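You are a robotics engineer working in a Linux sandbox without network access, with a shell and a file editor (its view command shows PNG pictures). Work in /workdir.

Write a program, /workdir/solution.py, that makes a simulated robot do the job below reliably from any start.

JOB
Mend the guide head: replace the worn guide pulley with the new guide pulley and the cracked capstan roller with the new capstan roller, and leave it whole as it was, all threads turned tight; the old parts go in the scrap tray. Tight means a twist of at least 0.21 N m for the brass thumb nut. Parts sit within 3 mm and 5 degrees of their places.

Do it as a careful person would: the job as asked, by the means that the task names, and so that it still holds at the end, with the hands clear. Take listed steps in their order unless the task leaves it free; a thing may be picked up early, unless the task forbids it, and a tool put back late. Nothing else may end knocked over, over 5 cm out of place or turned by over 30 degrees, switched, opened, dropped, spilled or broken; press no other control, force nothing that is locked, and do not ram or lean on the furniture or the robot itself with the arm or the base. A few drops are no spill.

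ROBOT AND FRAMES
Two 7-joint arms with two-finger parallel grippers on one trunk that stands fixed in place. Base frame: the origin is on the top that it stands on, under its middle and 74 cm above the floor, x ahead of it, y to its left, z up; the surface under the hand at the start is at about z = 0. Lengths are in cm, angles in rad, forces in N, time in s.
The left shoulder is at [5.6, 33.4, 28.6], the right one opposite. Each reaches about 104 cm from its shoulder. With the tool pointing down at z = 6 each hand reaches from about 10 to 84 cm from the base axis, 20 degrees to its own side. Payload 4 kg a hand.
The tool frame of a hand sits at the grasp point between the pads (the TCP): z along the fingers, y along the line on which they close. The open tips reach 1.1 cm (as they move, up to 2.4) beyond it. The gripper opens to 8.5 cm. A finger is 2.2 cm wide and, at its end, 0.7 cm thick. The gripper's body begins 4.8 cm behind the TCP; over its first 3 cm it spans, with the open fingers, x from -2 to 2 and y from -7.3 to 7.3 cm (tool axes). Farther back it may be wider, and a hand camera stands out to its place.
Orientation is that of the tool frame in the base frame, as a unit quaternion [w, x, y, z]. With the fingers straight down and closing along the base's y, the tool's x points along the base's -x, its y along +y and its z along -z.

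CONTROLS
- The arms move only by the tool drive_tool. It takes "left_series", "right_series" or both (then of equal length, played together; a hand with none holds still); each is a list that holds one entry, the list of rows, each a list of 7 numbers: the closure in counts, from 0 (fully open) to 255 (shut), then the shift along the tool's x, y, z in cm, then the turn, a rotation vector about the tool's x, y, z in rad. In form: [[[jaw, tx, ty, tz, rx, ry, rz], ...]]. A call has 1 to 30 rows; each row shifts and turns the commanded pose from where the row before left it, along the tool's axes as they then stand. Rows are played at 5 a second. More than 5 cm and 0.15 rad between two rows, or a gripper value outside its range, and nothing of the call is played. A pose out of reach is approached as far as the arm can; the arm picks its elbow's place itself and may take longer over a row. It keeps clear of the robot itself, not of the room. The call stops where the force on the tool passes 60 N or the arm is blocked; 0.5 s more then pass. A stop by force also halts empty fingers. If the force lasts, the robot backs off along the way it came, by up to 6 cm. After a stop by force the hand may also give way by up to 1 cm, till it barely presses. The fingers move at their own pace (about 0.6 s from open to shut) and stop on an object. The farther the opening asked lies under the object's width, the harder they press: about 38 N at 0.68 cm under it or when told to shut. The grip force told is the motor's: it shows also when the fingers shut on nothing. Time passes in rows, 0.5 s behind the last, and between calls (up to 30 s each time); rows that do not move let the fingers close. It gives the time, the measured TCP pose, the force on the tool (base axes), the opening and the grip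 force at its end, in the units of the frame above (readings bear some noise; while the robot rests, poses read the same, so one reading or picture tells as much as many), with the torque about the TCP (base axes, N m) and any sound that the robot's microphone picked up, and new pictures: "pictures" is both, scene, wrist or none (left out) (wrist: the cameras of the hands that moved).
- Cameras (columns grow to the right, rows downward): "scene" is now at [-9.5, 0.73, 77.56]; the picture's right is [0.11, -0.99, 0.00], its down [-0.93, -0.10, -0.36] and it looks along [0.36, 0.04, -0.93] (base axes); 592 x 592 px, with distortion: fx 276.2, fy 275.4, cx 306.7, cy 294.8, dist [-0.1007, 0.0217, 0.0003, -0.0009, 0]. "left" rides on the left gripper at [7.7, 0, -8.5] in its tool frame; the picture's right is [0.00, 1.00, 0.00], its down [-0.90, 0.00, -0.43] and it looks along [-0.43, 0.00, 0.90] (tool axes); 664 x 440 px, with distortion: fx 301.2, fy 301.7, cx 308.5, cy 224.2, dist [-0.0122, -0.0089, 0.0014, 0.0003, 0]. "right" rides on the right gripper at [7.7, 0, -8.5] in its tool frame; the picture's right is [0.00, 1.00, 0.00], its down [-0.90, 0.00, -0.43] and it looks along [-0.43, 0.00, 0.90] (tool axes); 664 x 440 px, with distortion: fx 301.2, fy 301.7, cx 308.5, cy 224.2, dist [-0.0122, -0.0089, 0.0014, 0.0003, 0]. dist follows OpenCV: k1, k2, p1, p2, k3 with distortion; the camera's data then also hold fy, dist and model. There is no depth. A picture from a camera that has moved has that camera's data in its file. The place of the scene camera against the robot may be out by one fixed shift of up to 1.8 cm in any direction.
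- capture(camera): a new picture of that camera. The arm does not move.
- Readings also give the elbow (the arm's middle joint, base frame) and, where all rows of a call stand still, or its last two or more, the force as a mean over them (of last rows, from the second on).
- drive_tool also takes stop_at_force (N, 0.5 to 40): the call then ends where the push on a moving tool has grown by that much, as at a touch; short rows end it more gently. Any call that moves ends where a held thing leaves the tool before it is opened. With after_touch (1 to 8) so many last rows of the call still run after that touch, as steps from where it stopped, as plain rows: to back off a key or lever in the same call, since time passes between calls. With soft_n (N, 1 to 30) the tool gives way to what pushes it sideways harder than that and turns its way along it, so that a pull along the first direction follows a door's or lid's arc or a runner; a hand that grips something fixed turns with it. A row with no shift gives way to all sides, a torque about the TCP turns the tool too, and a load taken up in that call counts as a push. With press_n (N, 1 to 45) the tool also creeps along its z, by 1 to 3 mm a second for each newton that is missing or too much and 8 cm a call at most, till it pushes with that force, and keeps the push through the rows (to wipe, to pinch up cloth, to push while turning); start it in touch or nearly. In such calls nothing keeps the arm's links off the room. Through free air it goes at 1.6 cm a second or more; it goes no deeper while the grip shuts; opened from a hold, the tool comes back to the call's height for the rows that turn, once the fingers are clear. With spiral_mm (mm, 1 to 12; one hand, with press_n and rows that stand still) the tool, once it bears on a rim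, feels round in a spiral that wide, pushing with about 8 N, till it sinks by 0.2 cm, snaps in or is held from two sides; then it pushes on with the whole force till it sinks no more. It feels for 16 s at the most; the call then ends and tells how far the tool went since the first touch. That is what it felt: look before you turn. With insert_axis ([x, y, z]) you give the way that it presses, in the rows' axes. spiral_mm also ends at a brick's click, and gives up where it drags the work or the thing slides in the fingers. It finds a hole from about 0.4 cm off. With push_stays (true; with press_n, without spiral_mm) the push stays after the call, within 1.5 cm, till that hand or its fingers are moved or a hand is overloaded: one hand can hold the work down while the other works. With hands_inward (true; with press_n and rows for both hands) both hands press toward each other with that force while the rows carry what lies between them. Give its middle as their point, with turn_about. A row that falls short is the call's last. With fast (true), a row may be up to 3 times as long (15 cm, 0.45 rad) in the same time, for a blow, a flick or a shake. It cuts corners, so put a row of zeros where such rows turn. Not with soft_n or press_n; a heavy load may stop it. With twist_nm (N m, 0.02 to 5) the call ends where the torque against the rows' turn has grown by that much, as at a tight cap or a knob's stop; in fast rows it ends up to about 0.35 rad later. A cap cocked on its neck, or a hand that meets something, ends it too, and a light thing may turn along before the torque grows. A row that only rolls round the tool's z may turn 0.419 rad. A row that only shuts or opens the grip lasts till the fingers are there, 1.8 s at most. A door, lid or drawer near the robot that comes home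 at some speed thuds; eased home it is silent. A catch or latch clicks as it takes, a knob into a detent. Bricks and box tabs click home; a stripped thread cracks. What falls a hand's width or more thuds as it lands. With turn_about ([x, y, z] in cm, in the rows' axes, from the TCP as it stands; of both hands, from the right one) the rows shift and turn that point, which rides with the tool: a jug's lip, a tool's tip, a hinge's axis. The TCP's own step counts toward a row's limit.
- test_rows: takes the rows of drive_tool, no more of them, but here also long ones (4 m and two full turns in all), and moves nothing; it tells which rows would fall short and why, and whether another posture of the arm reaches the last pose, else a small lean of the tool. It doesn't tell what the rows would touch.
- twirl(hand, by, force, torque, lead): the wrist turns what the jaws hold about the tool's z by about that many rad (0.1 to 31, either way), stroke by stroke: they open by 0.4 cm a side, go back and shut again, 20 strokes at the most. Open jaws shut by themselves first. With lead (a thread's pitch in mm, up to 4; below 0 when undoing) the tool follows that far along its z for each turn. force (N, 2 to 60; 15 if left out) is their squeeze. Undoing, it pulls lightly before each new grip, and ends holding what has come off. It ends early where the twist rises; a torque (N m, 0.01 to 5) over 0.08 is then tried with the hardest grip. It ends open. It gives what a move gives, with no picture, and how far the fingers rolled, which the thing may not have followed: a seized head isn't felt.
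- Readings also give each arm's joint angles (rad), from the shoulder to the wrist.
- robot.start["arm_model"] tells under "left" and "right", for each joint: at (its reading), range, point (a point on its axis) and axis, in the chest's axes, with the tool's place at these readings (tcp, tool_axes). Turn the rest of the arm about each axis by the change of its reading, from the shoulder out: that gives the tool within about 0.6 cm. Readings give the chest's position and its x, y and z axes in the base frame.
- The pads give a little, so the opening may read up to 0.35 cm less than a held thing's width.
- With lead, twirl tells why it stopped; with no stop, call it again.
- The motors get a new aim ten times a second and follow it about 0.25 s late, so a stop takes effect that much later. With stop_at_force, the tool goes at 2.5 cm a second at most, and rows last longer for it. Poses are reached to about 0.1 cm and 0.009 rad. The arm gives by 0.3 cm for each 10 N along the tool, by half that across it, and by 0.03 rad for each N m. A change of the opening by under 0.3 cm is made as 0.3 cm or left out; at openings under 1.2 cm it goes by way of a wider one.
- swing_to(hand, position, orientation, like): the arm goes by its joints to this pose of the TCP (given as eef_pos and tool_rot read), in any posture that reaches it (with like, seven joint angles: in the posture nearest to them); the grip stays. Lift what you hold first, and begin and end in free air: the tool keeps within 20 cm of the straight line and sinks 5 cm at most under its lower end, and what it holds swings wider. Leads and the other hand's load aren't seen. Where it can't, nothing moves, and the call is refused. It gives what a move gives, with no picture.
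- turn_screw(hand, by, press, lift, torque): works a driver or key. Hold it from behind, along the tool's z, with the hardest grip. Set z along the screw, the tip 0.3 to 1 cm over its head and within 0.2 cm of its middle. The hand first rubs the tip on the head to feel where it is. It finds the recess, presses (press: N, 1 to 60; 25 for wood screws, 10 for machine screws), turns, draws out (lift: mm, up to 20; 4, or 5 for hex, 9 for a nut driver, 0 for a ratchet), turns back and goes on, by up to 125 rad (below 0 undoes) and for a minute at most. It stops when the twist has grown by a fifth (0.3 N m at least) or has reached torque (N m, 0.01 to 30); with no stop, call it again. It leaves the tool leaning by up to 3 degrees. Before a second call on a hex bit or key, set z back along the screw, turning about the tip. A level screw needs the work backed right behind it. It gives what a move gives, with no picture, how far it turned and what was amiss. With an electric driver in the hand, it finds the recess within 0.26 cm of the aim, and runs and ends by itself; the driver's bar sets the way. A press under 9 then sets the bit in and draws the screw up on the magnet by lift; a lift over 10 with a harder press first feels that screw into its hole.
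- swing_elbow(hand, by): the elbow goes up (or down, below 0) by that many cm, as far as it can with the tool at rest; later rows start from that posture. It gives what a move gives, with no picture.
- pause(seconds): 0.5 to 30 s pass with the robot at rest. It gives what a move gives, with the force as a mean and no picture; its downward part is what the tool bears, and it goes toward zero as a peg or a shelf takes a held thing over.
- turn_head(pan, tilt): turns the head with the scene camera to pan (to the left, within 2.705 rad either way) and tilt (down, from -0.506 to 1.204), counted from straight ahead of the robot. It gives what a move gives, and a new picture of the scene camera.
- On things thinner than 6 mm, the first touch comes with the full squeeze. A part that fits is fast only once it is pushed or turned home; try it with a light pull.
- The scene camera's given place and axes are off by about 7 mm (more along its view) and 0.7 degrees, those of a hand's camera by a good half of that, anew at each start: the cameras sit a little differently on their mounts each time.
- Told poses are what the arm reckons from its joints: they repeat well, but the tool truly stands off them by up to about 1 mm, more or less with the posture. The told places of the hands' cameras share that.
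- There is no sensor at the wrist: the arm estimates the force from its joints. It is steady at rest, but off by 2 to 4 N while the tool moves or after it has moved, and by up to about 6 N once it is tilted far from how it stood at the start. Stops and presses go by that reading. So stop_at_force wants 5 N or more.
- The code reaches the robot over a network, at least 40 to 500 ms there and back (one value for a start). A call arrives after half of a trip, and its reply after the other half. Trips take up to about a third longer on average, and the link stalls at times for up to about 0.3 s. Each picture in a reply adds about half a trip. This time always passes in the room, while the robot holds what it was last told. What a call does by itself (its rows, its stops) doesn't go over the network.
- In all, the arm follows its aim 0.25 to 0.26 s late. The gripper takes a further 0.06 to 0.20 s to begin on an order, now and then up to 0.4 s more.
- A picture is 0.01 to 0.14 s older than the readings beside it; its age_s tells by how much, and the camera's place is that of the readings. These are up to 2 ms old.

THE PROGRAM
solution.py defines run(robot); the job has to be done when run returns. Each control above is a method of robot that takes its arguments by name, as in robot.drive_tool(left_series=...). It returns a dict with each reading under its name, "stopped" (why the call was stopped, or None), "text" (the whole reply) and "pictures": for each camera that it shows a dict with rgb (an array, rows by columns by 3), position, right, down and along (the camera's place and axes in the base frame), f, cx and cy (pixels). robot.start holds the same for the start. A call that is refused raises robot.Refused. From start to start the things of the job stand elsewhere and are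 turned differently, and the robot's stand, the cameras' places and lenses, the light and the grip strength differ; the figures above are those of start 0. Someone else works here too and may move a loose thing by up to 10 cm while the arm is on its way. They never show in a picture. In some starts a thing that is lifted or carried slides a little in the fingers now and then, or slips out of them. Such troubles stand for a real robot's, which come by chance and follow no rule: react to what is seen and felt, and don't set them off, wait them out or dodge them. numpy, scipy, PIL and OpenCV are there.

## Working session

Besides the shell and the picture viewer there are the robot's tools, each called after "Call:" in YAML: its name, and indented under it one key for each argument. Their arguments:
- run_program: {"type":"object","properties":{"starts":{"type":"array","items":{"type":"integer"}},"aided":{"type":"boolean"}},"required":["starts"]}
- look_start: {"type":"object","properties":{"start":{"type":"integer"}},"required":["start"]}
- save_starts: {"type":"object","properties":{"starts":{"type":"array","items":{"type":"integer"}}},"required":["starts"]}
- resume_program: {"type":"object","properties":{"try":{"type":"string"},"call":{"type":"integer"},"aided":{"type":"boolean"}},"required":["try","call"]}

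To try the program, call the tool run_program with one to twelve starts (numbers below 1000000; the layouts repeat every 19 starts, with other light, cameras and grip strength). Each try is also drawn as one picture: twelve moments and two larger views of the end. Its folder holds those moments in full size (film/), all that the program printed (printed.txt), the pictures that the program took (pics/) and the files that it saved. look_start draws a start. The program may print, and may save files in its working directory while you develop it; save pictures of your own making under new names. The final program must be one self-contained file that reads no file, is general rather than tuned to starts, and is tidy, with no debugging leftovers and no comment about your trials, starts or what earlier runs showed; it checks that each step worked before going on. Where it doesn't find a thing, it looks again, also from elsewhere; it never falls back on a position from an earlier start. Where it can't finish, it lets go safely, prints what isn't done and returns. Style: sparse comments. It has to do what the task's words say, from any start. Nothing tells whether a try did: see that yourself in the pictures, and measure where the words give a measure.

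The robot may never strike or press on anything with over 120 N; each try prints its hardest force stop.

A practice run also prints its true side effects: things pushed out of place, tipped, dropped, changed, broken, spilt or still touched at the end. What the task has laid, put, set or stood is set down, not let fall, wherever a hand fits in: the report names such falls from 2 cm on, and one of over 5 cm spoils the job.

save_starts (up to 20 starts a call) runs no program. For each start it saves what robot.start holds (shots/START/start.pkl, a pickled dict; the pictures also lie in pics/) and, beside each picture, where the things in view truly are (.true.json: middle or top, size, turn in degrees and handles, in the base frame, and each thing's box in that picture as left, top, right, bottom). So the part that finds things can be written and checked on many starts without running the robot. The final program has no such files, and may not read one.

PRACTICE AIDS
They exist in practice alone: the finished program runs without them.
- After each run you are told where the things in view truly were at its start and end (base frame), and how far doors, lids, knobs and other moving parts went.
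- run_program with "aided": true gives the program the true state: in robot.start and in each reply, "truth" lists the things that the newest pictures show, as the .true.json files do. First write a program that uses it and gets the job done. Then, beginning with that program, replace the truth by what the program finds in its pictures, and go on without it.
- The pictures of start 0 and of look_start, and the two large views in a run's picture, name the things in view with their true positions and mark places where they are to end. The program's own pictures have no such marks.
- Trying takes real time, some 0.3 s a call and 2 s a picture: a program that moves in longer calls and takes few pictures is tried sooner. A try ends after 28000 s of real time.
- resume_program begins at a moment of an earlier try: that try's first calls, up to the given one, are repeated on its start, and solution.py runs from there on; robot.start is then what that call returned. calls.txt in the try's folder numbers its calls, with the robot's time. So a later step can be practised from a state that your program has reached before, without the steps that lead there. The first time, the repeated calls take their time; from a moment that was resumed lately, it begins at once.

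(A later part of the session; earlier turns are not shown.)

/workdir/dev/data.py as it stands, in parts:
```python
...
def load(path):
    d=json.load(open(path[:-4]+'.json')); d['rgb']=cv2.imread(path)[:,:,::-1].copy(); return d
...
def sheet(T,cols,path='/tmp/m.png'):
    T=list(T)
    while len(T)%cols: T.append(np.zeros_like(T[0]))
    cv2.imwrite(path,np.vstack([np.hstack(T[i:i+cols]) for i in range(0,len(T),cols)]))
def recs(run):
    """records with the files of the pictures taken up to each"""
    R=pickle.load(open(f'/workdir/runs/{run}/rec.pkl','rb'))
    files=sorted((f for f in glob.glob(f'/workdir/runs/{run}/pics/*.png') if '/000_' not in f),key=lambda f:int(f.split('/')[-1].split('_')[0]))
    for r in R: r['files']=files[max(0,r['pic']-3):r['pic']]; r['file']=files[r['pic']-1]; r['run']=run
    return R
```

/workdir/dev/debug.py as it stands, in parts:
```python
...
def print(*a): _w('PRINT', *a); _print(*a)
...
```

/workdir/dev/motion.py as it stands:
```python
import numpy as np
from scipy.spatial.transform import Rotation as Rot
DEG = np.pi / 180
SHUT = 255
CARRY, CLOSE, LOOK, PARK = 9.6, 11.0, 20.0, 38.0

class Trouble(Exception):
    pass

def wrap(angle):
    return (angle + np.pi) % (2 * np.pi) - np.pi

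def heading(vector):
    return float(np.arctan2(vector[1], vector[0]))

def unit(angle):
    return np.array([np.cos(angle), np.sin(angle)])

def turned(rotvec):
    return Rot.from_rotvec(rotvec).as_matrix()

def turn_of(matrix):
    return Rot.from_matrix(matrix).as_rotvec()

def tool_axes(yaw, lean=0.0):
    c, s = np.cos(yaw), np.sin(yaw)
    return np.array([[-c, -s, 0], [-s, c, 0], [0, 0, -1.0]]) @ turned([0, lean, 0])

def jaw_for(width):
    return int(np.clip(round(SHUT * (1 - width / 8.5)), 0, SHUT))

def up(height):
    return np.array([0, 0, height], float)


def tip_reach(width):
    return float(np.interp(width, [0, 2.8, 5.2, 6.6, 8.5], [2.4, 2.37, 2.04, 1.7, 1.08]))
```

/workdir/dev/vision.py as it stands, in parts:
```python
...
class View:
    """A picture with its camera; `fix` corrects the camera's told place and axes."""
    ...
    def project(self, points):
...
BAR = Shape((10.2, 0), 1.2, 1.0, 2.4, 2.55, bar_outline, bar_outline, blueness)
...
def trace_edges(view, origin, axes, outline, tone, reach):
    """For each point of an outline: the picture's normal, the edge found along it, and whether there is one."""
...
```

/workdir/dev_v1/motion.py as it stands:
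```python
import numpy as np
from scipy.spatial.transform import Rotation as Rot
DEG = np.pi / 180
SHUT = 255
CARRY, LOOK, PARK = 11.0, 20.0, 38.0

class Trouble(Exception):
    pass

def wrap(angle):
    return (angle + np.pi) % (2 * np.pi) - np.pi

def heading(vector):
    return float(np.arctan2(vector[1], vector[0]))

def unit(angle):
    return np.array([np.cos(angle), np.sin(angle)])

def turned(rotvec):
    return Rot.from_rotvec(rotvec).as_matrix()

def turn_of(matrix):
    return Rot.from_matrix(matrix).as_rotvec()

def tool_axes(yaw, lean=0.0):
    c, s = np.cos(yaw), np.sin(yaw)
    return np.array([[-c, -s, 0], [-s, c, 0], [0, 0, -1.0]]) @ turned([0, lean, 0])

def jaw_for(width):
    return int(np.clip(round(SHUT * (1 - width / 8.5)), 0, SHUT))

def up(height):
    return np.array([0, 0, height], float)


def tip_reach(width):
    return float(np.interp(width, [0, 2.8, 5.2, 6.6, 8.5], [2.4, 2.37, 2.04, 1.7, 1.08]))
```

```bash
cd /workdir/dev; sed -n 440,870p job.py
```

```text
        return sorted(options, key=lambda grip: grip.cost)

    def grasp_pose(self, part, grip):
        yaw = self.bearing_of(part)[0] + grip.turn
        rot = tool_axes(yaw, grip.lean)
        return grasp_point(part.shape, part.pos, part.axes, rot), rot, yaw

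    def choose_grip(self, part):
        """The best of the grips that an arm can follow all the way down."""
        for grip in self.grips(part)[:40]:
            point, _, yaw = self.grasp_pose(part, grip)
            if grip.hand.reaches(grip.hand.route(point, yaw, grip.lean, CLOSE)):
                if grip.hand is self.hand or self.use(grip.hand).reaches(grip.hand.route(point, yaw, grip.lean, CLOSE)):
                    return grip
        raise Trouble('no hand reaches it')

    def grasp(self, part, grip):
        """Goes down on a loose part, following it with the camera, and lifts it."""
        hand, shape = self.use(grip.hand), part.shape
        hand.jaw = jaw_for(grip.opening)

        def look_again(allowed):
            before = part.pos
            if not part.fallen and (not self.spot(hand.look(), part, before, 3)
                                    or np.linalg.norm(part.pos - before) > allowed):
                raise Trouble('it has been moved')
            return self.grasp_pose(part, grip)

        point, rot, yaw = self.grasp_pose(part, grip)
        hand.travel(point + up(7), yaw, grip.lean, CLOSE)
        point, rot, yaw = look_again(1.5)
        hand.shift(point + up(5 if part.fallen else shape.height + 0.8), rot)
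        point, rot, yaw = look_again(0.5)
        hand.trim()
        if hand.feel(point, 0.4, 8) and hand.feel(point, 0.3, 8):
            if not part.fallen or hand.pos[2] > point[2] + 1.0:
                raise Trouble('the fingers met something on the way down')
            hand.shift(hand.pos + up(0.2))
        look_again(0.4)
        self.grip(part, part.pos, part.axes)
        if part.fallen and hand.feel(hand.aim + up(3), 0.4, 12):
            self.release()
            raise Trouble('it is wedged')
        hand.rise()

    def pick_up(self, part):
        """Takes a loose part the right way up; one that lies otherwise is first laid flat."""
        for _ in range(5):
            self.find(part)
            self.grasp(part, self.choose_grip(part))
            if not part.fallen:
                return
            self.put_aside()
        raise Trouble('it could not be laid flat')

    def lift_off(self, part, lean=0.0):
        """Takes a roller or the bar off the guide head."""
        hand = self.use(self.worker)
        hand.jaw = jaw_for(part.shape.width + 1.8)
        self.measure_plate(part)
        seat, axes = self.pose_of(part)
        point = grasp_point(part.shape, seat, axes, tool_axes(self.plate[2], lean))
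        self.descend_to(point, self.plate[2], lean, part.shape.height + 0.8)
        self.grip(part, seat, axes)
        top = hand.aim + up((STUD_TOP if part is self.bar else PIN_TOP) - seat[2] + 0.4)
        part.mounted = False
        if hand.feel(top, 0.4, 10) and hand.feel(top, 0.3, 12):
            hand.feel(point)
            self.release()
            part.mounted = True
            raise Trouble('it does not come off')
        hand.rise()

    def descend_to(self, point, yaw, lean, clear):
        hand = self.hand
        hand.travel(point + up(clear + 0.8), yaw, lean)
        hand.shift(point + up(clear), tool_axes(yaw, lean))
        hand.trim()
        if hand.feel(point, 0.4, 8) and hand.feel(point, 0.3, 8):
            raise Trouble('the fingers met something on the way down')

    def free_spots(self, part, near, leans):
        """Places on the table for a part, as (spot, yaw, lean), best first."""
        shape, hand, options = part.shape, self.hand, []
        spots = grid(self.plate, 33, 0, 1.5).reshape(-1, 3)
        spots = spots[(np.abs(self.worker.radius(spots) - 47) < 17) & (self.tray_gap(spots) > 0) & (spots[:, 0] > 9)
                      & np.all([arm.radius(spots) > 20 for arm in self.hands], axis=0)]
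        body = [(x, 0, shape.grip - 0.5, shape.radius) for x in np.linspace(-1, 1, 9) * shape.half[0]]
        balls, points = np.vstack([hand_balls(shape.width + 2), body]), spots + up(shape.grip)
        for (effort, lean), turn in itertools.product(leans, range(-180, 180, 30)):
            yaw = self.plate[2] + turn * DEG
            rot = tool_axes(yaw, lean)
            room = self.clearance(points[:, None] + balls[:, :3] @ rot.T, balls[:, 3], part)
            cost = effort + 0.04 * np.linalg.norm(spots[:, :2] - near[:2], axis=1) + 0.005 * abs(turn) \
                + 2 * np.maximum(1.5 - room, 0) + 0.4 * np.maximum(4 - room, 0)
            cost += 10 * (np.abs(hand.radius(points - 31 * rot[:, 2]) - 46) > 20)
            cost += [10 * (abs(hand.wrist_for(spot, yaw)) > 2.4) for spot in spots]
            options.append((cost.min(), spots[np.argmin(cost)], yaw, lean))
        return [option[1:] for option in sorted(options, key=lambda option: option[0])]

    def check_room(self, part):
        """Looks that the best place for a part is empty still, and notes what lies there if it isn't."""
        for _ in range(4):
            spot, yaw, _ = self.free_spots(part, self.seat_of(part), [(0, 0)])[0]
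            image, points = self.look_over(spot, LOOK + 2, self.hand.wrist_for(spot, yaw)).plan(spot, 14, 0, 0.4)
            inside = box_gap(points, spot, yaw, part.shape.half, part.shape.radius) < 1.0
            taken = inside & ~bare_table(image, inside)
            if taken.sum() < 12:
                break
            self.clutter.append(points[taken].mean(0)[:2])

    def put_aside(self):
        hand, part = self.hand, self.hand.held
        for spot, yaw, lean in self.free_spots(part, hand.pos, resting_leans(part.shape, hand.hold[1])[:3])[:20]:
            if hand.reaches(hand.route(spot - tool_axes(yaw, lean) @ hand.hold[0], yaw, lean)):
                return self.set_down(spot, yaw, lean)
        raise Trouble('there is no place for it within reach')

    def set_down(self, spot, yaw, lean):
        """Lowers the held part till it rests at a spot, lets go, and looks that it lies there."""
        hand, part, shape = self.hand, self.hand.held, self.hand.held.shape
        rot, height = tool_axes(yaw, lean), CARRY + (3 if part.fallen else 0)
        hand.travel(np.append((spot - rot @ hand.hold[0])[:2], height), yaw, lean, height)
        if not part.fallen:
            self.inspect()
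        elif part is self.bar and hand.span < 1.5:
            rot = rot @ turned([38 * DEG, 0, 0])
            hand.shift(hand.aim, rot)
        offset, axes = hand.hold
        rest = spot - rot @ offset + up(hang_of(shape, rot @ axes))
        rest[2] = max(rest[2], spot[2] + tip_reach(hand.span) * np.cos(lean) + 1.1 * abs(np.sin(lean)))
        hand.trim()
        if hand.feel(rest + up(1.0), 0.5, 8) and hand.feel(rest + up(1.0), 0.2) and hand.pos[2] > rest[2] + 1.4:
            self.clutter.append(spot[:2])
            raise Trouble('something lies where it was to go')
        hand.feel(rest - up(0.6 if part.fallen else 0.2))
        self.release()
        part.pos[2] = spot[2]
        hand.jaw = 0
        hand.rise(CLOSE + (6 if part is self.bar else 1))
        part.fallen = part.fallen or not self.spot(hand.look(), part, part.pos, 3)

    def take(self, part, lean=0.0):
        if self.hand.held is part:
            return
        if not part.mounted:
            self.pick_up(part)
        elif part.shape is NUT:
            self.unscrew(part)
        else:
            self.lift_off(part, lean)

    def can_work(self):
        hand = self.hand
        return hand is self.worker and not (hand.held and (hand.held.fallen or abs(hand.attitude()[1]) > 10 * DEG))

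    def bring_over(self, part, height, yaw):
        """Brings a part, held squarely and level, to just over a height on its seat's axis.
        Gives the TCP's height over its foot."""
        if self.hand.held and not self.can_work():
            self.put_aside()
        hand, shape = self.use(self.worker), part.shape
        self.measure_plate(part)
        for attempt in range(4):
            self.take(part)
            if self.can_work():
                hand.travel(np.append(self.seat_of(part)[:2], CARRY + 0.5), yaw)
                seen = self.inspect()
                offset, axes = hand.hold
                rot = tool_axes(yaw)
                rot = turned(np.cross(rot @ axes[:, 2], up(1))) @ rot
                if (seen or attempt) and abs(offset[0]) < (0.7 if shape is NUT else 1.0) \
                        and abs(offset[2] - shape.grip) < 0.6 and tilt_of(tool_axes(yaw) @ axes) < 9 * DEG:
                    break
            self.put_aside()
        else:
            raise Trouble('it does not sit squarely in the fingers')
        if shape is BAR:
            rot = turned(up(wrap(2 * (self.plate[2] - heading(rot @ axes[:, 0]))) / 2)) @ rot
        point = np.append(self.seat_of(part)[:2], height) - rot @ offset
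        for above in (1.8, 1.2, 0.8, 0.4):
            hand.shift(point + up(above), rot)
        return point[2] - height

    # ---- The thumb nuts

    def rewind(self, point, way):
        """Opens the jaws round a nut and rolls the wrist back for the next stroke."""
        hand = self.hand
        hand.held = None
        hand.jaw = jaw_for(NUT.width + 1.1)
        if hand.drive(hand.still() + hand.roll(-way * STROKE / 2 - hand.sense * hand.wrist)):
            raise Trouble('the wrist was stopped')
        hand.trim(0.7)
        hand.follow(hand.line(point, tool_axes(hand.attitude()[0])))

    def is_caught(self):
        """A light pull on the held nut: tells whether the thread holds it."""
        hand = self.hand
        hand.drive(hand.still(3))
        start, before = hand.aim.copy(), hand.force[2]
        caught = hand.feel(start + up(0.6), 0.1)
        hand.drive(hand.still(3))
        self.log('pull', caught, hand.force[2] - before, hand.pos[2] - start[2])
        caught = caught or hand.force[2] - before < -5
        if caught:
            hand.follow(hand.line(np.append(hand.aim[:2], start[2])))
        return caught

    def unscrew(self, nut):
        hand = self.use(self.worker)
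        hand.jaw = jaw_for(NUT.width + 1.8)
        self.measure_plate(nut)
        seat = self.seat_of(nut)
        self.descend_to(seat + up(NUT.grip), hand.yaw_for(seat, -hand.sense * STROKE / 2), 0.0, 2.3)
        turned_by = 0.0
        for _ in range(14):
            hand.jaw = SHUT
            if hand.drive(hand.still() + hand.roll(STROKE, STROKE * LEAD)) or abs(hand.width - NUT.width) > 0.3:
                raise Trouble('the fingers lost the nut')
            turned_by += STROKE
            self.log('undo', turned_by / 2 / np.pi, hand.pos - seat, hand.width, hand.force, hand.wrist)
            if turned_by * LEAD > THREAD_TOP - NUT_SEAT + 0.04:
                hand.held, hand.hold, hand.span = nut, (up(NUT.grip), hand.rot.T), hand.width
                nut.mounted = False
                if not self.is_caught():
                    return hand.rise()
                nut.mounted = True
            self.rewind(seat + up(NUT.grip + min(turned_by * LEAD, THREAD_TOP - NUT_SEAT)), 1)
        raise Trouble('it does not come off its stud')

    def start_thread(self, nut):
        """Sets the nut on its stud and turns it till the thread holds it."""
        hand = self.worker
        height = self.bring_over(nut, STUD_TOP, hand.yaw_for(self.seat_of(nut), hand.sense * FIRST_STROKE / 2))
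        seat = self.seat_of(nut)
        touched = hand.feel(np.append(hand.aim[:2], THREAD_TOP + height - 0.5), 0.12)
        self.log('touch', touched, hand.pos[2] - height, hand.pos + hand.rot @ hand.hold[0] - seat, hand.force)
        if not touched:
            raise Trouble('it did not meet its stud')
        hand.drive(hand.orbit(-FIRST_STROKE, hand.pos + hand.rot @ hand.hold[0]), press_n=5)
        self.log('first', hand.pos[2] - height, hand.pos + hand.rot @ hand.hold[0] - seat, hand.force, hand.reply['stopped'])
        if not self.is_caught():
            raise Trouble('the thread did not catch')
        hand.held, nut.mounted = None, True

    def tighten(self, nut):
        hand, seat = self.hand, self.seat_of(nut)
        turned_by, snug = FIRST_STROKE, 0
        for _ in range(18):
            foot = max(THREAD_TOP - turned_by * LEAD, NUT_SEAT)
            self.rewind(np.append(seat[:2], foot + NUT.grip), -1)
            hand.drive(hand.still(3))
            start, slack = hand.wrist, hand.moment[2]
            hand.jaw = SHUT
            if snug:
                hand.drive(hand.still() + hand.roll(-35 * DEG, per_row=0.1) + hand.still(5))
                twist = hand.moment[2] - slack
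                self.log('snug', twist, hand.moment, hand.width, hand.reply['text'][-100:])
                snug = snug + 1 if twist > 0.2 else 0
                if snug > 2:
                    hand.set_jaws(jaw_for(NUT.width + 1.4))
                    return hand.rise()
            else:
                sink = min(STROKE * LEAD, foot - NUT_SEAT)
                stopped = hand.drive(hand.still() + hand.roll(-STROKE, -sink), twist_nm=TIGHT)
                snug = int(bool(stopped) or turned_by * LEAD > THREAD_TOP - NUT_SEAT + 0.03)
            turned_by += abs(hand.wrist - start)
            self.log('turn', turned_by / 2 / np.pi, hand.pos - seat, hand.width, hand.force, hand.moment[2] - slack, hand.reply['stopped'])
            if abs(hand.width - NUT.width) > 0.3:
                raise Trouble('the fingers lost the nut')
        raise Trouble('it does not come tight')

    # ---- The steps of the job

    def set_aside(self, part):
        if part.mounted:
            self.use(self.worker)
            self.check_room(part)
        elif not self.hand.held:
            self.find(part)
            ends = part.pos + np.outer((-1, 0, 1), part.axes[:, 0]) * part.shape.half[0]
            if not part.fallen and min(*self.plate_gap(ends), *self.tray_gap(ends)) > part.shape.radius + 1:
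                return
        self.take(part)
        self.put_aside()
        if part.fallen:
            raise Trouble('it is not seen where it was put')

    def plan_scrap(self, part):
        """A free place in the tray, with the yaw and the least lean that reach it."""
        hand = self.hand
        spots = placed(self.tray, [(x, y, TRAY_FLOOR) for x in (-2.7, 2.7) for y in (-2.2, 2.2)])
        others = [other.pos for other in self.others(part) if not other.mounted and self.tray_gap(other.pos) < 0]
        spot = max(spots, key=lambda spot: min((np.linalg.norm(spot - pos) for pos in others), default=-hand.radius(spot)))
        yaw = min((self.tray[2] + turn for turn in (-np.pi / 2, np.pi / 2)), key=lambda yaw: abs(hand.wrist_for(spot, yaw)))
        for lean in np.array([0, 12, -12, 22, -22, 30, -30]) * DEG:
            rot = tool_axes(yaw, lean)
            point = grasp_point(part.shape, spot, np.eye(3), rot)
            if 26 < hand.radius(point - 31 * rot[:, 2]) < 69 and hand.reaches(hand.route(point, yaw, lean)):
                return spot, yaw, lean
        raise Trouble('the tray is out of reach')

    def locate_tray(self):
        for height in (LOOK + 2, 30):
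            pose = self.seek_tray(self.look_over(self.tray, height), self.tray, 24)
            if pose is not None:
                self.tray = pose
                return
        raise Trouble('the scrap tray was not found')

    def in_tray(self, part):
        middle = middle_of(part.shape, part.pos, part.axes)
        return self.tray_gap(middle) < -1.0 and middle[2] < TRAY.height + 1

    def scrap(self, part):
        if not self.hand.held:
            self.use(self.worker)
        self.locate_tray()
        if not part.mounted and not self.hand.held:
            self.find(part)
            if self.in_tray(part) and (part.fallen or max((grip.room for grip in self.grips(part)), default=0) < 0.4):
                return
        self.take(part, self.plan_scrap(part)[2] if part.mounted else 0.0)
        self.set_down(*self.plan_scrap(part))
        if part.fallen:
            self.find(part)
        self.locate_tray()
        if not self.in_tray(part):
            raise Trouble('it does not lie in the tray')

    def mount(self, part):
        """Slides a roller onto its pin, or the bar onto the studs."""
        mouth = STUD_TOP if part is self.bar else PIN_TOP
        height = self.bring_over(part, mouth, self.plate[2])
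        hand, seat = self.hand, self.seat_of(part)
        self.log('hover', hand.pos + hand.rot @ hand.hold[0] - seat)

        def push(force):
            hand.feel(np.append(hand.aim[:2], seat[2] + height - 0.5), force=force)
            self.log('push', hand.pos[2] - height - seat[2], hand.force, hand.reply['stopped'])
            return hand.pos[2] - height - seat[2]

        left = push(6)
        if left > mouth - seat[2] - 0.4 and part is not self.bar:
            hand.drive(hand.still(3), press_n=8, spiral_mm=4)
            left = hand.pos[2] - height - seat[2]
        if 0.25 < left < mouth - seat[2] - 0.4:
            push(12)
        self.inspect()
        offset, axes = hand.hold
        self.log('seated', hand.pos + hand.rot @ offset - seat, tilt_of(hand.rot @ axes) / DEG)
        if abs((hand.pos + hand.rot @ offset)[2] - seat[2]) > 0.35 \
                or tilt_of(hand.rot @ axes) > (2 if part is self.bar else 5) * DEG:
            raise Trouble('it did not go home')
        self.release()
        part.mounted = self.check_seated(part)
        part.fallen = not part.mounted
        if part.fallen:
            raise Trouble('it is not seen on its seat')

    def screw_on(self, nut):
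        if not nut.mounted:
            self.start_thread(nut)
        self.tighten(nut)
        if not self.check_seated(nut):
            raise Trouble('it is not seen on its seat')

    def recover(self):
        """Brings the hand up, with its part if it still has it."""
        hand, part = self.hand, self.hand.held
        if part and hand.width < hand.span - 0.6:
            part.pos, part.fallen, hand.held = np.append(hand.pos[:2], 0), True, None
        if not hand.held:
            hand.set_jaws(min(hand.jaw, jaw_for(hand.width + 1.2)))
        hand.rise()

    def persist(self, step, *parts, tries=8):
        for attempt in range(tries):
            try:
                if attempt:
                    self.recover()
                return step(*parts)
            except (Trouble, self.robot.Refused) as trouble:
                print(f'{step.__name__} {" ".join(part.name for part in parts)}: {trouble}')
        raise Trouble('it kept going wrong')

    def log(self, *what):
        pass

    def steps(self):
        return [('find the guide head, the tray and the new parts', self.survey),
                *[('take off a thumb nut', self.set_aside, nut) for nut in self.nuts],
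                ('take off the bridge bar', self.set_aside, self.bar),
                ('scrap the worn guide pulley', self.scrap, self.worn),
                ('scrap the cracked capstan roller', self.scrap, self.cracked),
                ('fit the new capstan roller', self.mount, self.capstan),
                ('fit the new guide pulley', self.mount, self.pulley),
                ('refit the bridge bar', self.mount, self.bar),
                *[('screw a thumb nut tight', self.screw_on, nut) for nut in self.nuts]]

    def withdraw(self):
        self.recover()
        if self.hand.held:
            self.put_aside()
        self.hand.park()

    def run(self):
        todo = self.steps()
        try:
            while todo:
                self.log('STEP', todo[0][0])
                self.persist(*todo[0][1:])
                todo.pop(0)
        except Trouble:
            print('Not done: ' + '; '.join(step[0] for step in todo))
        try:
            self.persist(self.withdraw, tries=3)
        except Trouble:
            print('The hand could not be withdrawn.')
        if not todo:
            print('The guide head is mended.')


def run(robot):
    Job(robot).run()
```

```bash
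cd /workdir/dev; cat debug.py build.py data.py mont.py py lint.py; ls /workdir /workdir/runs; ls /workdir/runs/018_start20 | head -20; nproc
```

```text
# ---- development hooks
import pickle as _pk, traceback as _tb, time as _time, copy as _copy, os as _os
np.set_printoptions(precision=2, suppress=True, linewidth=220)
_F = open('log.txt', 'w'); _REC = []; _STATES = {}
RESUME = None
_TRUE = {'new guide pulley': 'guide pulley', 'sound guide pulley': 'guide pulley', 'new capstan roller': 'capstan roller'}
def _w(*a):
    _F.write(' '.join(f'{x:.2f}' if isinstance(x, (float, np.floating)) else str(x) for x in a) + '\n'); _F.flush()
class _Robot:
    def __init__(s, r): s.r = r; s.start = r.start; s.Refused = r.Refused; s.n = 0; s.t = 0; s.truth = r.start.get('truth') or []; s.pics = []
    def __getattr__(s, name):
        def call(**kw):
            s.n += 1
            out = getattr(s.r, name)(**kw)
            s.t = out.get('t', s.t); s.truth = out.get('truth') or s.truth
            for cam, p in (out.get('pictures') or {}).items(): s.pics.append((s.n, cam))
            extra = [l for l in out['text'].split('\n') if l and not l.startswith(('t:', 'left', 'right', 'chest', 'head'))]
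            if name == 'drive_tool' and extra and not (len(extra) == 1 and 'changed by as much' in extra[0]): _w('   #', s.n, s.t, ' | '.join(extra)[:260])
            return out
        return call
_PK = ('mounted', 'seat', 'pos', 'axes', 'fallen'); _HK = ('fix', 'hold', 'span', 'jaw', 'aim', 'aim_rot', 'pos', 'rot', 'width', 'force', 'moment', 'wrist', 'shoulder', 'sense')
class _Job(Job):
    done = -1
    def log(s, *a):
        if a[0] == 'STEP': s.done += 1
        if a[0] in ('STEP', 'RECOVER'): s.save()
        _w(f'[{s.robot.n} {s.robot.t:.0f}s]', *a)
    def save(s):
        _STATES[s.robot.n] = _copy.deepcopy(dict(done=s.done, parts=[{k: v for k, v in vars(p).items() if k != 'shape'} for p in s.parts], hands=[{k: getattr(h, k) for k in _HK} for h in s.hands],
            held=[s.parts.index(h.held) if h.held else None for h in s.hands], hand=s.hands.index(s.hand), worker=s.hands.index(s.worker),
            job={k: v for k, v in vars(s).items() if k in ('plate', 'tray', 'scene_fix', 'clutter')}))
        _pk.dump((_STATES, s.table), open('states.pkl', 'wb'))
    def restore(s, folder, n):
        states, s.table = _pk.load(open(f'/workdir/runs/{folder}/states.pkl', 'rb')); st = states[n]
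        for p, d in zip(s.parts, st['parts']): vars(p).update(d)
        for h, d, held in zip(s.hands, st['hands'], st['held']): vars(h).update(d); h.held = None if held is None else s.parts[held]
        s.hand, s.worker = s.hands[st['hand']], s.hands[st['worker']]; vars(s).update(st['job']); s.robot.n = n; s.first = st['done']; s.done = s.first - 1
    first = 0
    def steps(s): return Job.steps(s)[s.first:]
    def true(s, part, origin, axes=np.eye(3)):
        c = [t for t in s.robot.truth if t['name'] == _TRUE.get(part.name, part.name) and 'centre' in t]
        if not c: return ''
        mid = middle_of(part.shape, origin, axes)
        t = min(c, key=lambda t: np.linalg.norm(np.array(t['centre']) - mid))
        return f"err {mid - t['centre']} tilt {t['tilt']} yaw {t['yaw']}"
    def rec(s, what, part, **kw):
        h = s.hand
        _REC.append(_copy.deepcopy(dict(what=what, name=part and part.name, n=s.robot.n, pic=len(s.robot.pics), side=h.side, pos=h.pos, rot=h.rot, fix=h.fix, width=h.width, hold=h.hold, plate=s.plate, tray=s.tray, truth=s.robot.truth, **kw)))
        _pk.dump(_REC, open('rec.pkl', 'wb'))
    def spot(s, view, part, centre, reach):
        ok = Job.spot(s, view, part, centre, reach)
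        s.log('spot', part.name, ok, 'from z', s.hand.pos[2], *([part.pos, 'q', _Q[-1], s.true(part, part.pos)] if ok else [centre])); s.rec('spot', part, centre=centre, reach=reach, ok=ok, found=part.pos, axes=part.axes); return ok
    def study(s, part, point, reach):
        k = len(_Q); t = _time.time(); taken = [middle_of(o.shape, *s.pose_of(o)) for o in s.others(part)]; ok = Job.study(s, part, point, reach)
        s.log('study', part.name, point, reach, ok, 'q', max(_Q[k:], default=0), *([middle_of(part.shape, part.pos, part.axes), part.axes[:, 2], 'fallen', part.fallen, s.true(part, part.pos, part.axes)] if ok else [s.true(part, point)]))
        s.rec('study', part, centre=point, reach=reach, ok=ok, found=part.pos, axes=part.axes, taken=taken); return ok
    def inspect(s):
        before = s.hand.hold; ok = Job.inspect(s); h = s.hand; o, a = h.hold
        s.log('inspect', ok, o, 'was', before[0], 'tilt', a[:2, 2] / DEG, 'q', _Q[-1], 'w', h.width, s.true(h.held, h.pos + h.rot @ o, h.rot @ a)); s.rec('inspect', h.held, before=before); return ok
    def measure_plate(s, part):
        b = s.plate.copy(); Job.measure_plate(s, part); s.log('plate', s.plate[:2], s.plate[2] / DEG, 'seat moved', (s.seat_of(part) - placed(b, part.seat))[:2])
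    def survey(s):
        Job.survey(s); s.log('survey', s.plate, s.tray, s.worker.fix[:3], s.worker.fix[3:] / DEG, 'worn', s.seat_of(s.worn), s.pulley.pos, s.capstan.pos)
    def choose_grip(s, part):
        r = Job.choose_grip(s, part); s.log('grip', r.hand.side, 'turn', r.turn / DEG, 'lean', r.lean / DEG, 'open', r.opening, 'room', r.room, 'cost', r.cost); return r
    def set_down(s, spot, yaw, lean):
        s.log('set_down', spot, yaw / DEG, 'lean', lean / DEG, s.clutter); Job.set_down(s, spot, yaw, lean)
    def check_seated(s, part):
        ok = Job.check_seated(s, part); s.log('check', part.name, ok, 'q', _Q[-1], s.true(part, s.seat_of(part))); s.rec('check', part); return ok
    def recover(s):
        s.log('RECOVER'); Job.recover(s)
_Q = [0]
_fit = fit_outline
def fit_outline(*a, **k):
    r = _fit(*a, **k); _Q.append(r[2]); return r
_print = print
def print(*a): _w('PRINT', *a); _print(*a)
def _make(robot):
    if RESUME: robot.start.setdefault('arm_model', _pk.load(open('/workdir/shots/0/start.pkl', 'rb'))['arm_model'])
    job = _Job(_Robot(robot))
    if RESUME: job.restore(*RESUME)
    return job
def run(robot):
    job = _make(robot)
    if RESUME: Job.recover(job)
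    job.run()
import re,sys
names=['motion','vision','hand','job']
body=[]
for n in names:
    lines=[l for l in open(f'/workdir/dev/{n}.py').read().split('\n') if not re.match(r'(import|from) ',l)]
    body.append('\n'.join(lines).strip())
head='''import itertools
from collections import namedtuple

import cv2
import numpy as np
from scipy import ndimage
from scipy.optimize import least_squares
from scipy.spatial.transform import Rotation as Rot

'''
text=head+'\n\n\n'.join(body)+'\n'
if 'debug' in sys.argv: text+='\n\n'+open('/workdir/dev/debug.py').read()
for extra in sys.argv[1:]:
    if extra.endswith('.py'): text+='\n\n'+open(extra).read()
open('/workdir/solution.py','w').write(text)
compile(text,'solution.py','exec')
import sys; sys.path.insert(0,'/workdir/dev')
import pickle,glob,json,cv2,numpy as np
np.set_printoptions(precision=3, suppress=True, linewidth=200)
def load(path):
    d=json.load(open(path[:-4]+'.json')); d['rgb']=cv2.imread(path)[:,:,::-1].copy(); return d
def run15(s):
    d=f'/workdir/runs/015_start{s}'
    log=pickle.load(open(d+'/log.pkl','rb'))
    files=sorted(f for f in glob.glob(d+'/pics/*.png') if '/000_' not in f)
    return [(e,f) for e,f in zip(log,files)]
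S15=[20,23,25,28,33,37,32,26]
def thing(T,name): return [t for t in T if t['name']==name and 'centre' in t]
def overlay(v,o,A,outline,tone,half=45,scale=4,centre=None,reach=3):
    import vision
    _,local,across,edges,strong=vision.trace_edges(v,o,A,outline,tone,reach)
    px=v.project(o+local@A.T); c=np.round(px.mean(0) if centre is None else centre).astype(int)
    M=np.array([[scale,0,-(c[0]-half)*scale],[0,scale,-(c[1]-half)*scale]],float)
    im=cv2.warpAffine(np.clip(v.rgb*170,0,255).astype(np.uint8),M,(2*half*scale,2*half*scale),flags=cv2.INTER_CUBIC)[:,:,::-1].copy()
    for p,e,s in zip(px,edges,strong):
        cv2.circle(im,tuple(np.round(M@[*p,1]).astype(int)),1,(0,255,0),-1)
        if s: cv2.circle(im,tuple(np.round(M@[*e,1]).astype(int)),1,(255,0,255),-1)
    return im
def sheet(T,cols,path='/tmp/m.png'):
    T=list(T)
    while len(T)%cols: T.append(np.zeros_like(T[0]))
    cv2.imwrite(path,np.vstack([np.hstack(T[i:i+cols]) for i in range(0,len(T),cols)]))
def recs(run):
    """records with the files of the pictures taken up to each"""
    R=pickle.load(open(f'/workdir/runs/{run}/rec.pkl','rb'))
    files=sorted((f for f in glob.glob(f'/workdir/runs/{run}/pics/*.png') if '/000_' not in f),key=lambda f:int(f.split('/')[-1].split('_')[0]))
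    for r in R: r['files']=files[max(0,r['pic']-3):r['pic']]; r['file']=files[r['pic']-1]; r['run']=run
    return R
import cv2,glob,numpy as np,sys
# usage: mont.py out cols x0 y0 x1 y1 scale files...
out,cols=sys.argv[1],int(sys.argv[2]); x0,y0,x1,y1=map(int,sys.argv[3:7]); sc=float(sys.argv[7])
ims=[]
for f in sys.argv[8:]:
    im=cv2.imread(f)[y0:y1,x0:x1]
    im=cv2.resize(im,None,fx=sc,fy=sc,interpolation=cv2.INTER_CUBIC if sc>1 else cv2.INTER_AREA)
    cv2.putText(im,f.split('/')[-1][:-4],(3,14),0,0.45,(0,0,255),1); ims.append(im)
while len(ims)%cols: ims.append(np.zeros_like(ims[0]))
cv2.imwrite(out,np.vstack([np.hstack(ims[i:i+cols]) for i in range(0,len(ims),cols)]))
#!/bin/sh
cd /workdir; PYTHONPATH=/workdir/dev:$PYTHONPATH exec python3 "$@"
import ast,builtins,sys
src=open('/workdir/solution.py').read(); tree=ast.parse(src)
defined=set(dir(builtins)); used={}; attrs=set(); 
for n in ast.walk(tree):
    if isinstance(n,(ast.FunctionDef,ast.ClassDef)): defined.add(n.name)
    elif isinstance(n,ast.arg): defined.add(n.arg)
    elif isinstance(n,ast.alias): defined.add((n.asname or n.name).split('.')[0])
    elif isinstance(n,ast.ExceptHandler) and n.name: defined.add(n.name)
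    elif isinstance(n,ast.Name):
        if isinstance(n.ctx,ast.Store): defined.add(n.id)
        else: used.setdefault(n.id,n.lineno)
    elif isinstance(n,ast.Attribute): attrs.add(n.attr)
print('undefined',{k:v for k,v in used.items() if k not in defined})
funcs={n.name for n in ast.walk(tree) if isinstance(n,ast.FunctionDef)}
stored={n.attr for n in ast.walk(tree) if isinstance(n,ast.Attribute) and isinstance(n.ctx,ast.Store)}
print('unknown attrs',{(n.attr,n.lineno) for n in ast.walk(tree) if isinstance(n,ast.Attribute) and isinstance(n.value,ast.Name) and n.value.id in('self','hand','part','view') and n.attr not in funcs|stored})
tops={t.id for n in tree.body if isinstance(n,ast.Assign) for x in n.targets for t in ast.walk(x) if isinstance(t,ast.Name)}
print('unused',[f for f in funcs|tops if f not in used and f not in attrs and not f.startswith('__') and f!='run'])
print('long',[i+1 for i,l in enumerate(src.split('\n')) if len(l)>120][:30])
/workdir:
dev
dev_v1
lay.py
pics
runs
shots
solution.py
start0

/workdir/runs:
002_start0
003_start0
004_start0
005_start0
006_start0
007_start0
008_start0
009_start0
010_start0
011_start0
012_start0
013_start0
014_start20
014_start23
014_start25
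014_start28
014_start33
014_start37
015_start20
015_start23
015_start25
015_start26
015_start28
015_start32
015_start33
015_start37
016_start20
016_start23
017_start20
017_start23
018_start20
018_start23
calls.txt
film
film.png
log.txt
pics
printed.txt
rec.pkl
solution.py
states.pkl
2
```

```bash
cd /workdir; grep -n -i -E "bar|STEP" runs/018_start20/log.txt | cut -c1-230 | head -50; echo; grep -n -i -E "bar|STEP" runs/018_start23/log.txt | cut -c1-230 | head -30
```

```text
1:[0 0s] STEP find the guide head, the tray and the new parts
3:[19 41s] STEP take off a thumb nut
18:[64 161s] STEP take off a thumb nut
33:[109 284s] STEP take off the bridge bar
37:[130 312s] spot bridge bar True from z 17.09 [40.96 -8.35  0.  ] q 0.82 err [-0.04 -0.05  0.  ] tilt 0 yaw -90.0
38:[130 312s] STEP scrap the worn guide pulley
43:[152 344s] STEP scrap the cracked capstan roller
48:[176 378s] STEP fit the new capstan roller
69:[223 438s] STEP fit the new guide pulley
99:[288 517s] STEP refit the bridge bar
101:[294 524s] spot bridge bar True from z 19.93 [40.97 -8.37  0.  ] q 0.88 err [-0.03 -0.07  0.  ] tilt 0 yaw -90.0
103:[297 527s] spot bridge bar True from z 9.68 [40.99 -8.31  0.  ] q 0.73 err [-0.01 -0.01  0.  ] tilt 0 yaw -90.0
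104:[299 528s] spot bridge bar False from z 4.30 [40.99 -8.31  0.  ]
105:PRINT mount bridge bar: it has been moved
108:[307 539s] spot bridge bar True from z 19.97 [40.96 -8.39  0.  ] q 0.93 err [-0.04 -0.09  0.  ] tilt 0 yaw -90.0
110:[310 541s] spot bridge bar True from z 9.42 [40.99 -8.34  0.  ] q 0.80 err [-0.01 -0.04  0.  ] tilt 0 yaw -90.0
111:[312 542s] spot bridge bar False from z 4.37 [40.99 -8.34  0.  ]
112:PRINT mount bridge bar: it has been moved
115:[320 552s] spot bridge bar True from z 20.05 [40.98 -8.33  0.  ] q 0.91 err [-0.02 -0.03  0.  ] tilt 0 yaw -90.0
117:[323 554s] spot bridge bar True from z 9.49 [40.93 -8.36  0.  ] q 0.77 err [-0.07 -0.06  0.  ] tilt 0 yaw -90.0
118:[325 555s] spot bridge bar False from z 4.36 [40.93 -8.36  0.  ]
119:PRINT mount bridge bar: it has been moved
122:[333 564s] spot bridge bar True from z 19.95 [40.99 -8.33  0.  ] q 0.90 err [-0.01 -0.03  0.  ] tilt 0 yaw -90.0
124:[336 566s] spot bridge bar True from z 9.55 [41.01 -8.35  0.  ] q 0.82 err [ 0.01 -0.05  0.  ] tilt 0 yaw -90.0
125:[338 568s] spot bridge bar False from z 4.34 [41.01 -8.35  0.  ]
126:PRINT mount bridge bar: it has been moved
129:[346 577s] spot bridge bar True from z 19.93 [40.95 -8.4   0.  ] q 0.87 err [-0.05 -0.1   0.  ] tilt 0 yaw -90.0
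131:[349 579s] spot bridge bar True from z 9.53 [40.98 -8.37  0.  ] q 0.80 err [-0.02 -0.07  0.  ] tilt 0 yaw -90.0
132:[351 580s] spot bridge bar False from z 4.29 [40.98 -8.37  0.  ]
133:PRINT mount bridge bar: it has been moved
136:[359 589s] spot bridge bar True from z 20.00 [40.98 -8.4   0.  ] q 0.87 err [-0.02 -0.1   0.  ] tilt 0 yaw -90.0
138:[362 591s] spot bridge bar True from z 9.44 [41.   -8.34  0.  ] q 0.85 err [-0.   -0.04  0.  ] tilt 0 yaw -90.0
139:[364 592s] spot bridge bar False from z 4.39 [41.   -8.34  0.  ]
140:PRINT mount bridge bar: it has been moved
143:[372 602s] spot bridge bar True from z 20.10 [40.96 -8.37  0.  ] q 0.96 err [-0.04 -0.07  0.  ] tilt 0 yaw -90.0
145:[375 604s] spot bridge bar True from z 9.42 [40.95 -8.35  0.  ] q 0.84 err [-0.05 -0.05  0.  ] tilt 0 yaw -90.0
146:[377 605s] spot bridge bar False from z 4.39 [40.95 -8.35  0.  ]
147:PRINT mount bridge bar: it has been moved
150:[385 615s] spot bridge bar True from z 19.96 [40.91 -8.38  0.  ] q 0.89 err [-0.09 -0.08  0.  ] tilt 0 yaw -90.0
152:[388 617s] spot bridge bar True from z 9.46 [40.99 -8.38  0.  ] q 0.86 err [-0.01 -0.08  0.  ] tilt 0 yaw -90.0
153:[390 618s] spot bridge bar False from z 4.38 [40.99 -8.38  0.  ]
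154:PRINT mount bridge bar: it has been moved
155:PRINT Not done: refit the bridge bar; screw a thumb nut tight; screw a thumb nut tight

1:[0 0s] STEP find the guide head, the tray and the new parts
3:[20 50s] STEP take off a thumb nut
18:[65 185s] STEP take off a thumb nut
33:[110 326s] STEP take off the bridge bar
37:[131 364s] spot bridge bar False from z 17.02 [38.98 -9.35  0.  ]
38:PRINT set_aside bridge bar: it is not seen where it was put
40:[140 374s] study bridge bar [39.2  -9.11  0.  ] 3 False q 0 err [0.2  0.29 0.  ] tilt 0 yaw -120.0
41:[146 381s] study bridge bar [38.98 -9.35  0.  ] 6 False q 0 err [-0.02  0.05  0.  ] tilt 0 yaw -120.0
42:[156 401s] study bridge bar [56.06 23.65  0.  ] 3 False q 0 err [17.06 33.05  0.  ] tilt 0 yaw -120.0
43:[164 410s] study bridge bar [54.53 33.04  0.  ] 3 False q 0 err [15.53 42.44  0.  ] tilt 0 yaw -120.0
44:[174 431s] study bridge bar [55.02  7.35  0.  ] 3 True q 0.63 [39.31 -8.01  1.89] [ 0.09 -0.08  0.99] fallen True err [0.31 1.39 1.39] tilt 0 yaw -120.0
45:[183 449s] study bridge bar [39.01 -9.43  0.  ] 3 False q 0 err [ 0.01 -0.03  0.  ] tilt 0 yaw -120.0
46:[189 456s] study bridge bar [39.27 -7.97  1.39] 6 False q 0 err [0.27 1.43 1.39] tilt 0 yaw -120.0
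47:[195 463s] study bridge bar [52.58 14.56  0.  ] 3 False q 0.00 err [13.58 23.96  0.  ] tilt 0 yaw -120.0
48:[205 486s] study bridge bar [53.11 17.25  0.  ] 3 False q 0.73 err [14.11 26.65  0.  ] tilt 0 yaw -120.0
49:[213 497s] study bridge bar [54.45  7.18  0.  ] 3 False q 0.18 err [15.45 16.58  0.  ] tilt 0 yaw -120.0
50:[219 503s] study bridge bar [53.28 28.59  0.  ] 3 False q 0 err [14.28 37.99  0.  ] tilt 0 yaw -120.0
51:[232 541s] study bridge bar [58.46 25.99  0.  ] 3 False q 0 err [19.46 35.39  0.  ] tilt 0 yaw -120.0
52:[241 554s] study bridge bar [53.42 22.26  0.  ] 3 False q 0.00 err [14.42 31.66  0.  ] tilt 0 yaw -120.0
53:[249 564s] study bridge bar [42.05 -3.54  0.  ] 3 False q 0 err [3.05 5.86 0.  ] tilt 0 yaw -120.0
54:[259 577s] study bridge bar [55.67 11.05  0.  ] 3 False q 0 err [16.67 20.45  0.  ] tilt 0 yaw -120.0
55:PRINT set_aside bridge bar: it was not found
57:[268 590s] study bridge bar [40.24 -7.22  0.  ] 3 False q 0 err [1.24 2.18 0.  ] tilt 0 yaw -120.0
58:[274 597s] study bridge bar [39.27 -7.97  1.39] 6 False q 0 err [0.27 1.43 1.39] tilt 0 yaw -120.0
59:[284 618s] study bridge bar [39.07 -9.41  0.  ] 3 True q 0.91 [38.99 -9.47  0.5 ] [0. 0. 1.] fallen False err [-0.01 -0.07  0.  ] tilt 0 yaw -120.0
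60:[284 618s] STEP scrap the worn guide pulley
65:[306 656s] STEP scrap the cracked capstan roller
70:[330 696s] STEP fit the new capstan roller
83:[357 738s] STEP fit the new guide pulley
104:[402 805s] STEP refit the bridge bar
```

```bash
cd /workdir; cat > /tmp/b1.py <<'E'
from data import *
from vision import *
def over(v,o,A,outline,tone,scale=2,reach=3):
    _,local,across,edges,strong=trace_edges(v,o,A,outline,tone,reach)
    px=v.project(o+local@A.T)
    im=cv2.resize(np.clip(v.rgb*170,0,255).astype(np.uint8),None,fx=scale,fy=scale,interpolation=cv2.INTER_CUBIC)[:,:,::-1].copy()
    for p,e,s in zip(px,edges,strong):
        cv2.circle(im,tuple(np.round(p*scale+(scale-1)/2).astype(int)),1,(0,255,0),-1)
        if s: cv2.circle(im,tuple(np.round(e*scale+(scale-1)/2).astype(int)),1,(255,0,255),-1)
    return im
T=[]
for run in ['018_start20','018_start23']:
    for r in recs(run):
        if r['what']=='inspect' and r['name']=='bridge bar':
            v=View(load(r['file']),r['fix']); o,a=r['before']
            print(r['file'],o,r['hold'][0])
            im=over(v,r['pos']+r['rot']@o,r['rot']@a,BAR.outline,BAR.tone,3)
            T.append(im[:, 600:1300])
sheet(T,2)
E
dev/py /tmp/b1.py
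```

```text
/workdir/runs/018_start20/pics/155_right.png [0.033 0.    2.55 ] [0.18  0.098 2.55 ]
/workdir/runs/018_start23/pics/157_right.png [-0.041 -0.     2.55 ] [ 0.056 -0.052  2.55 ]
```

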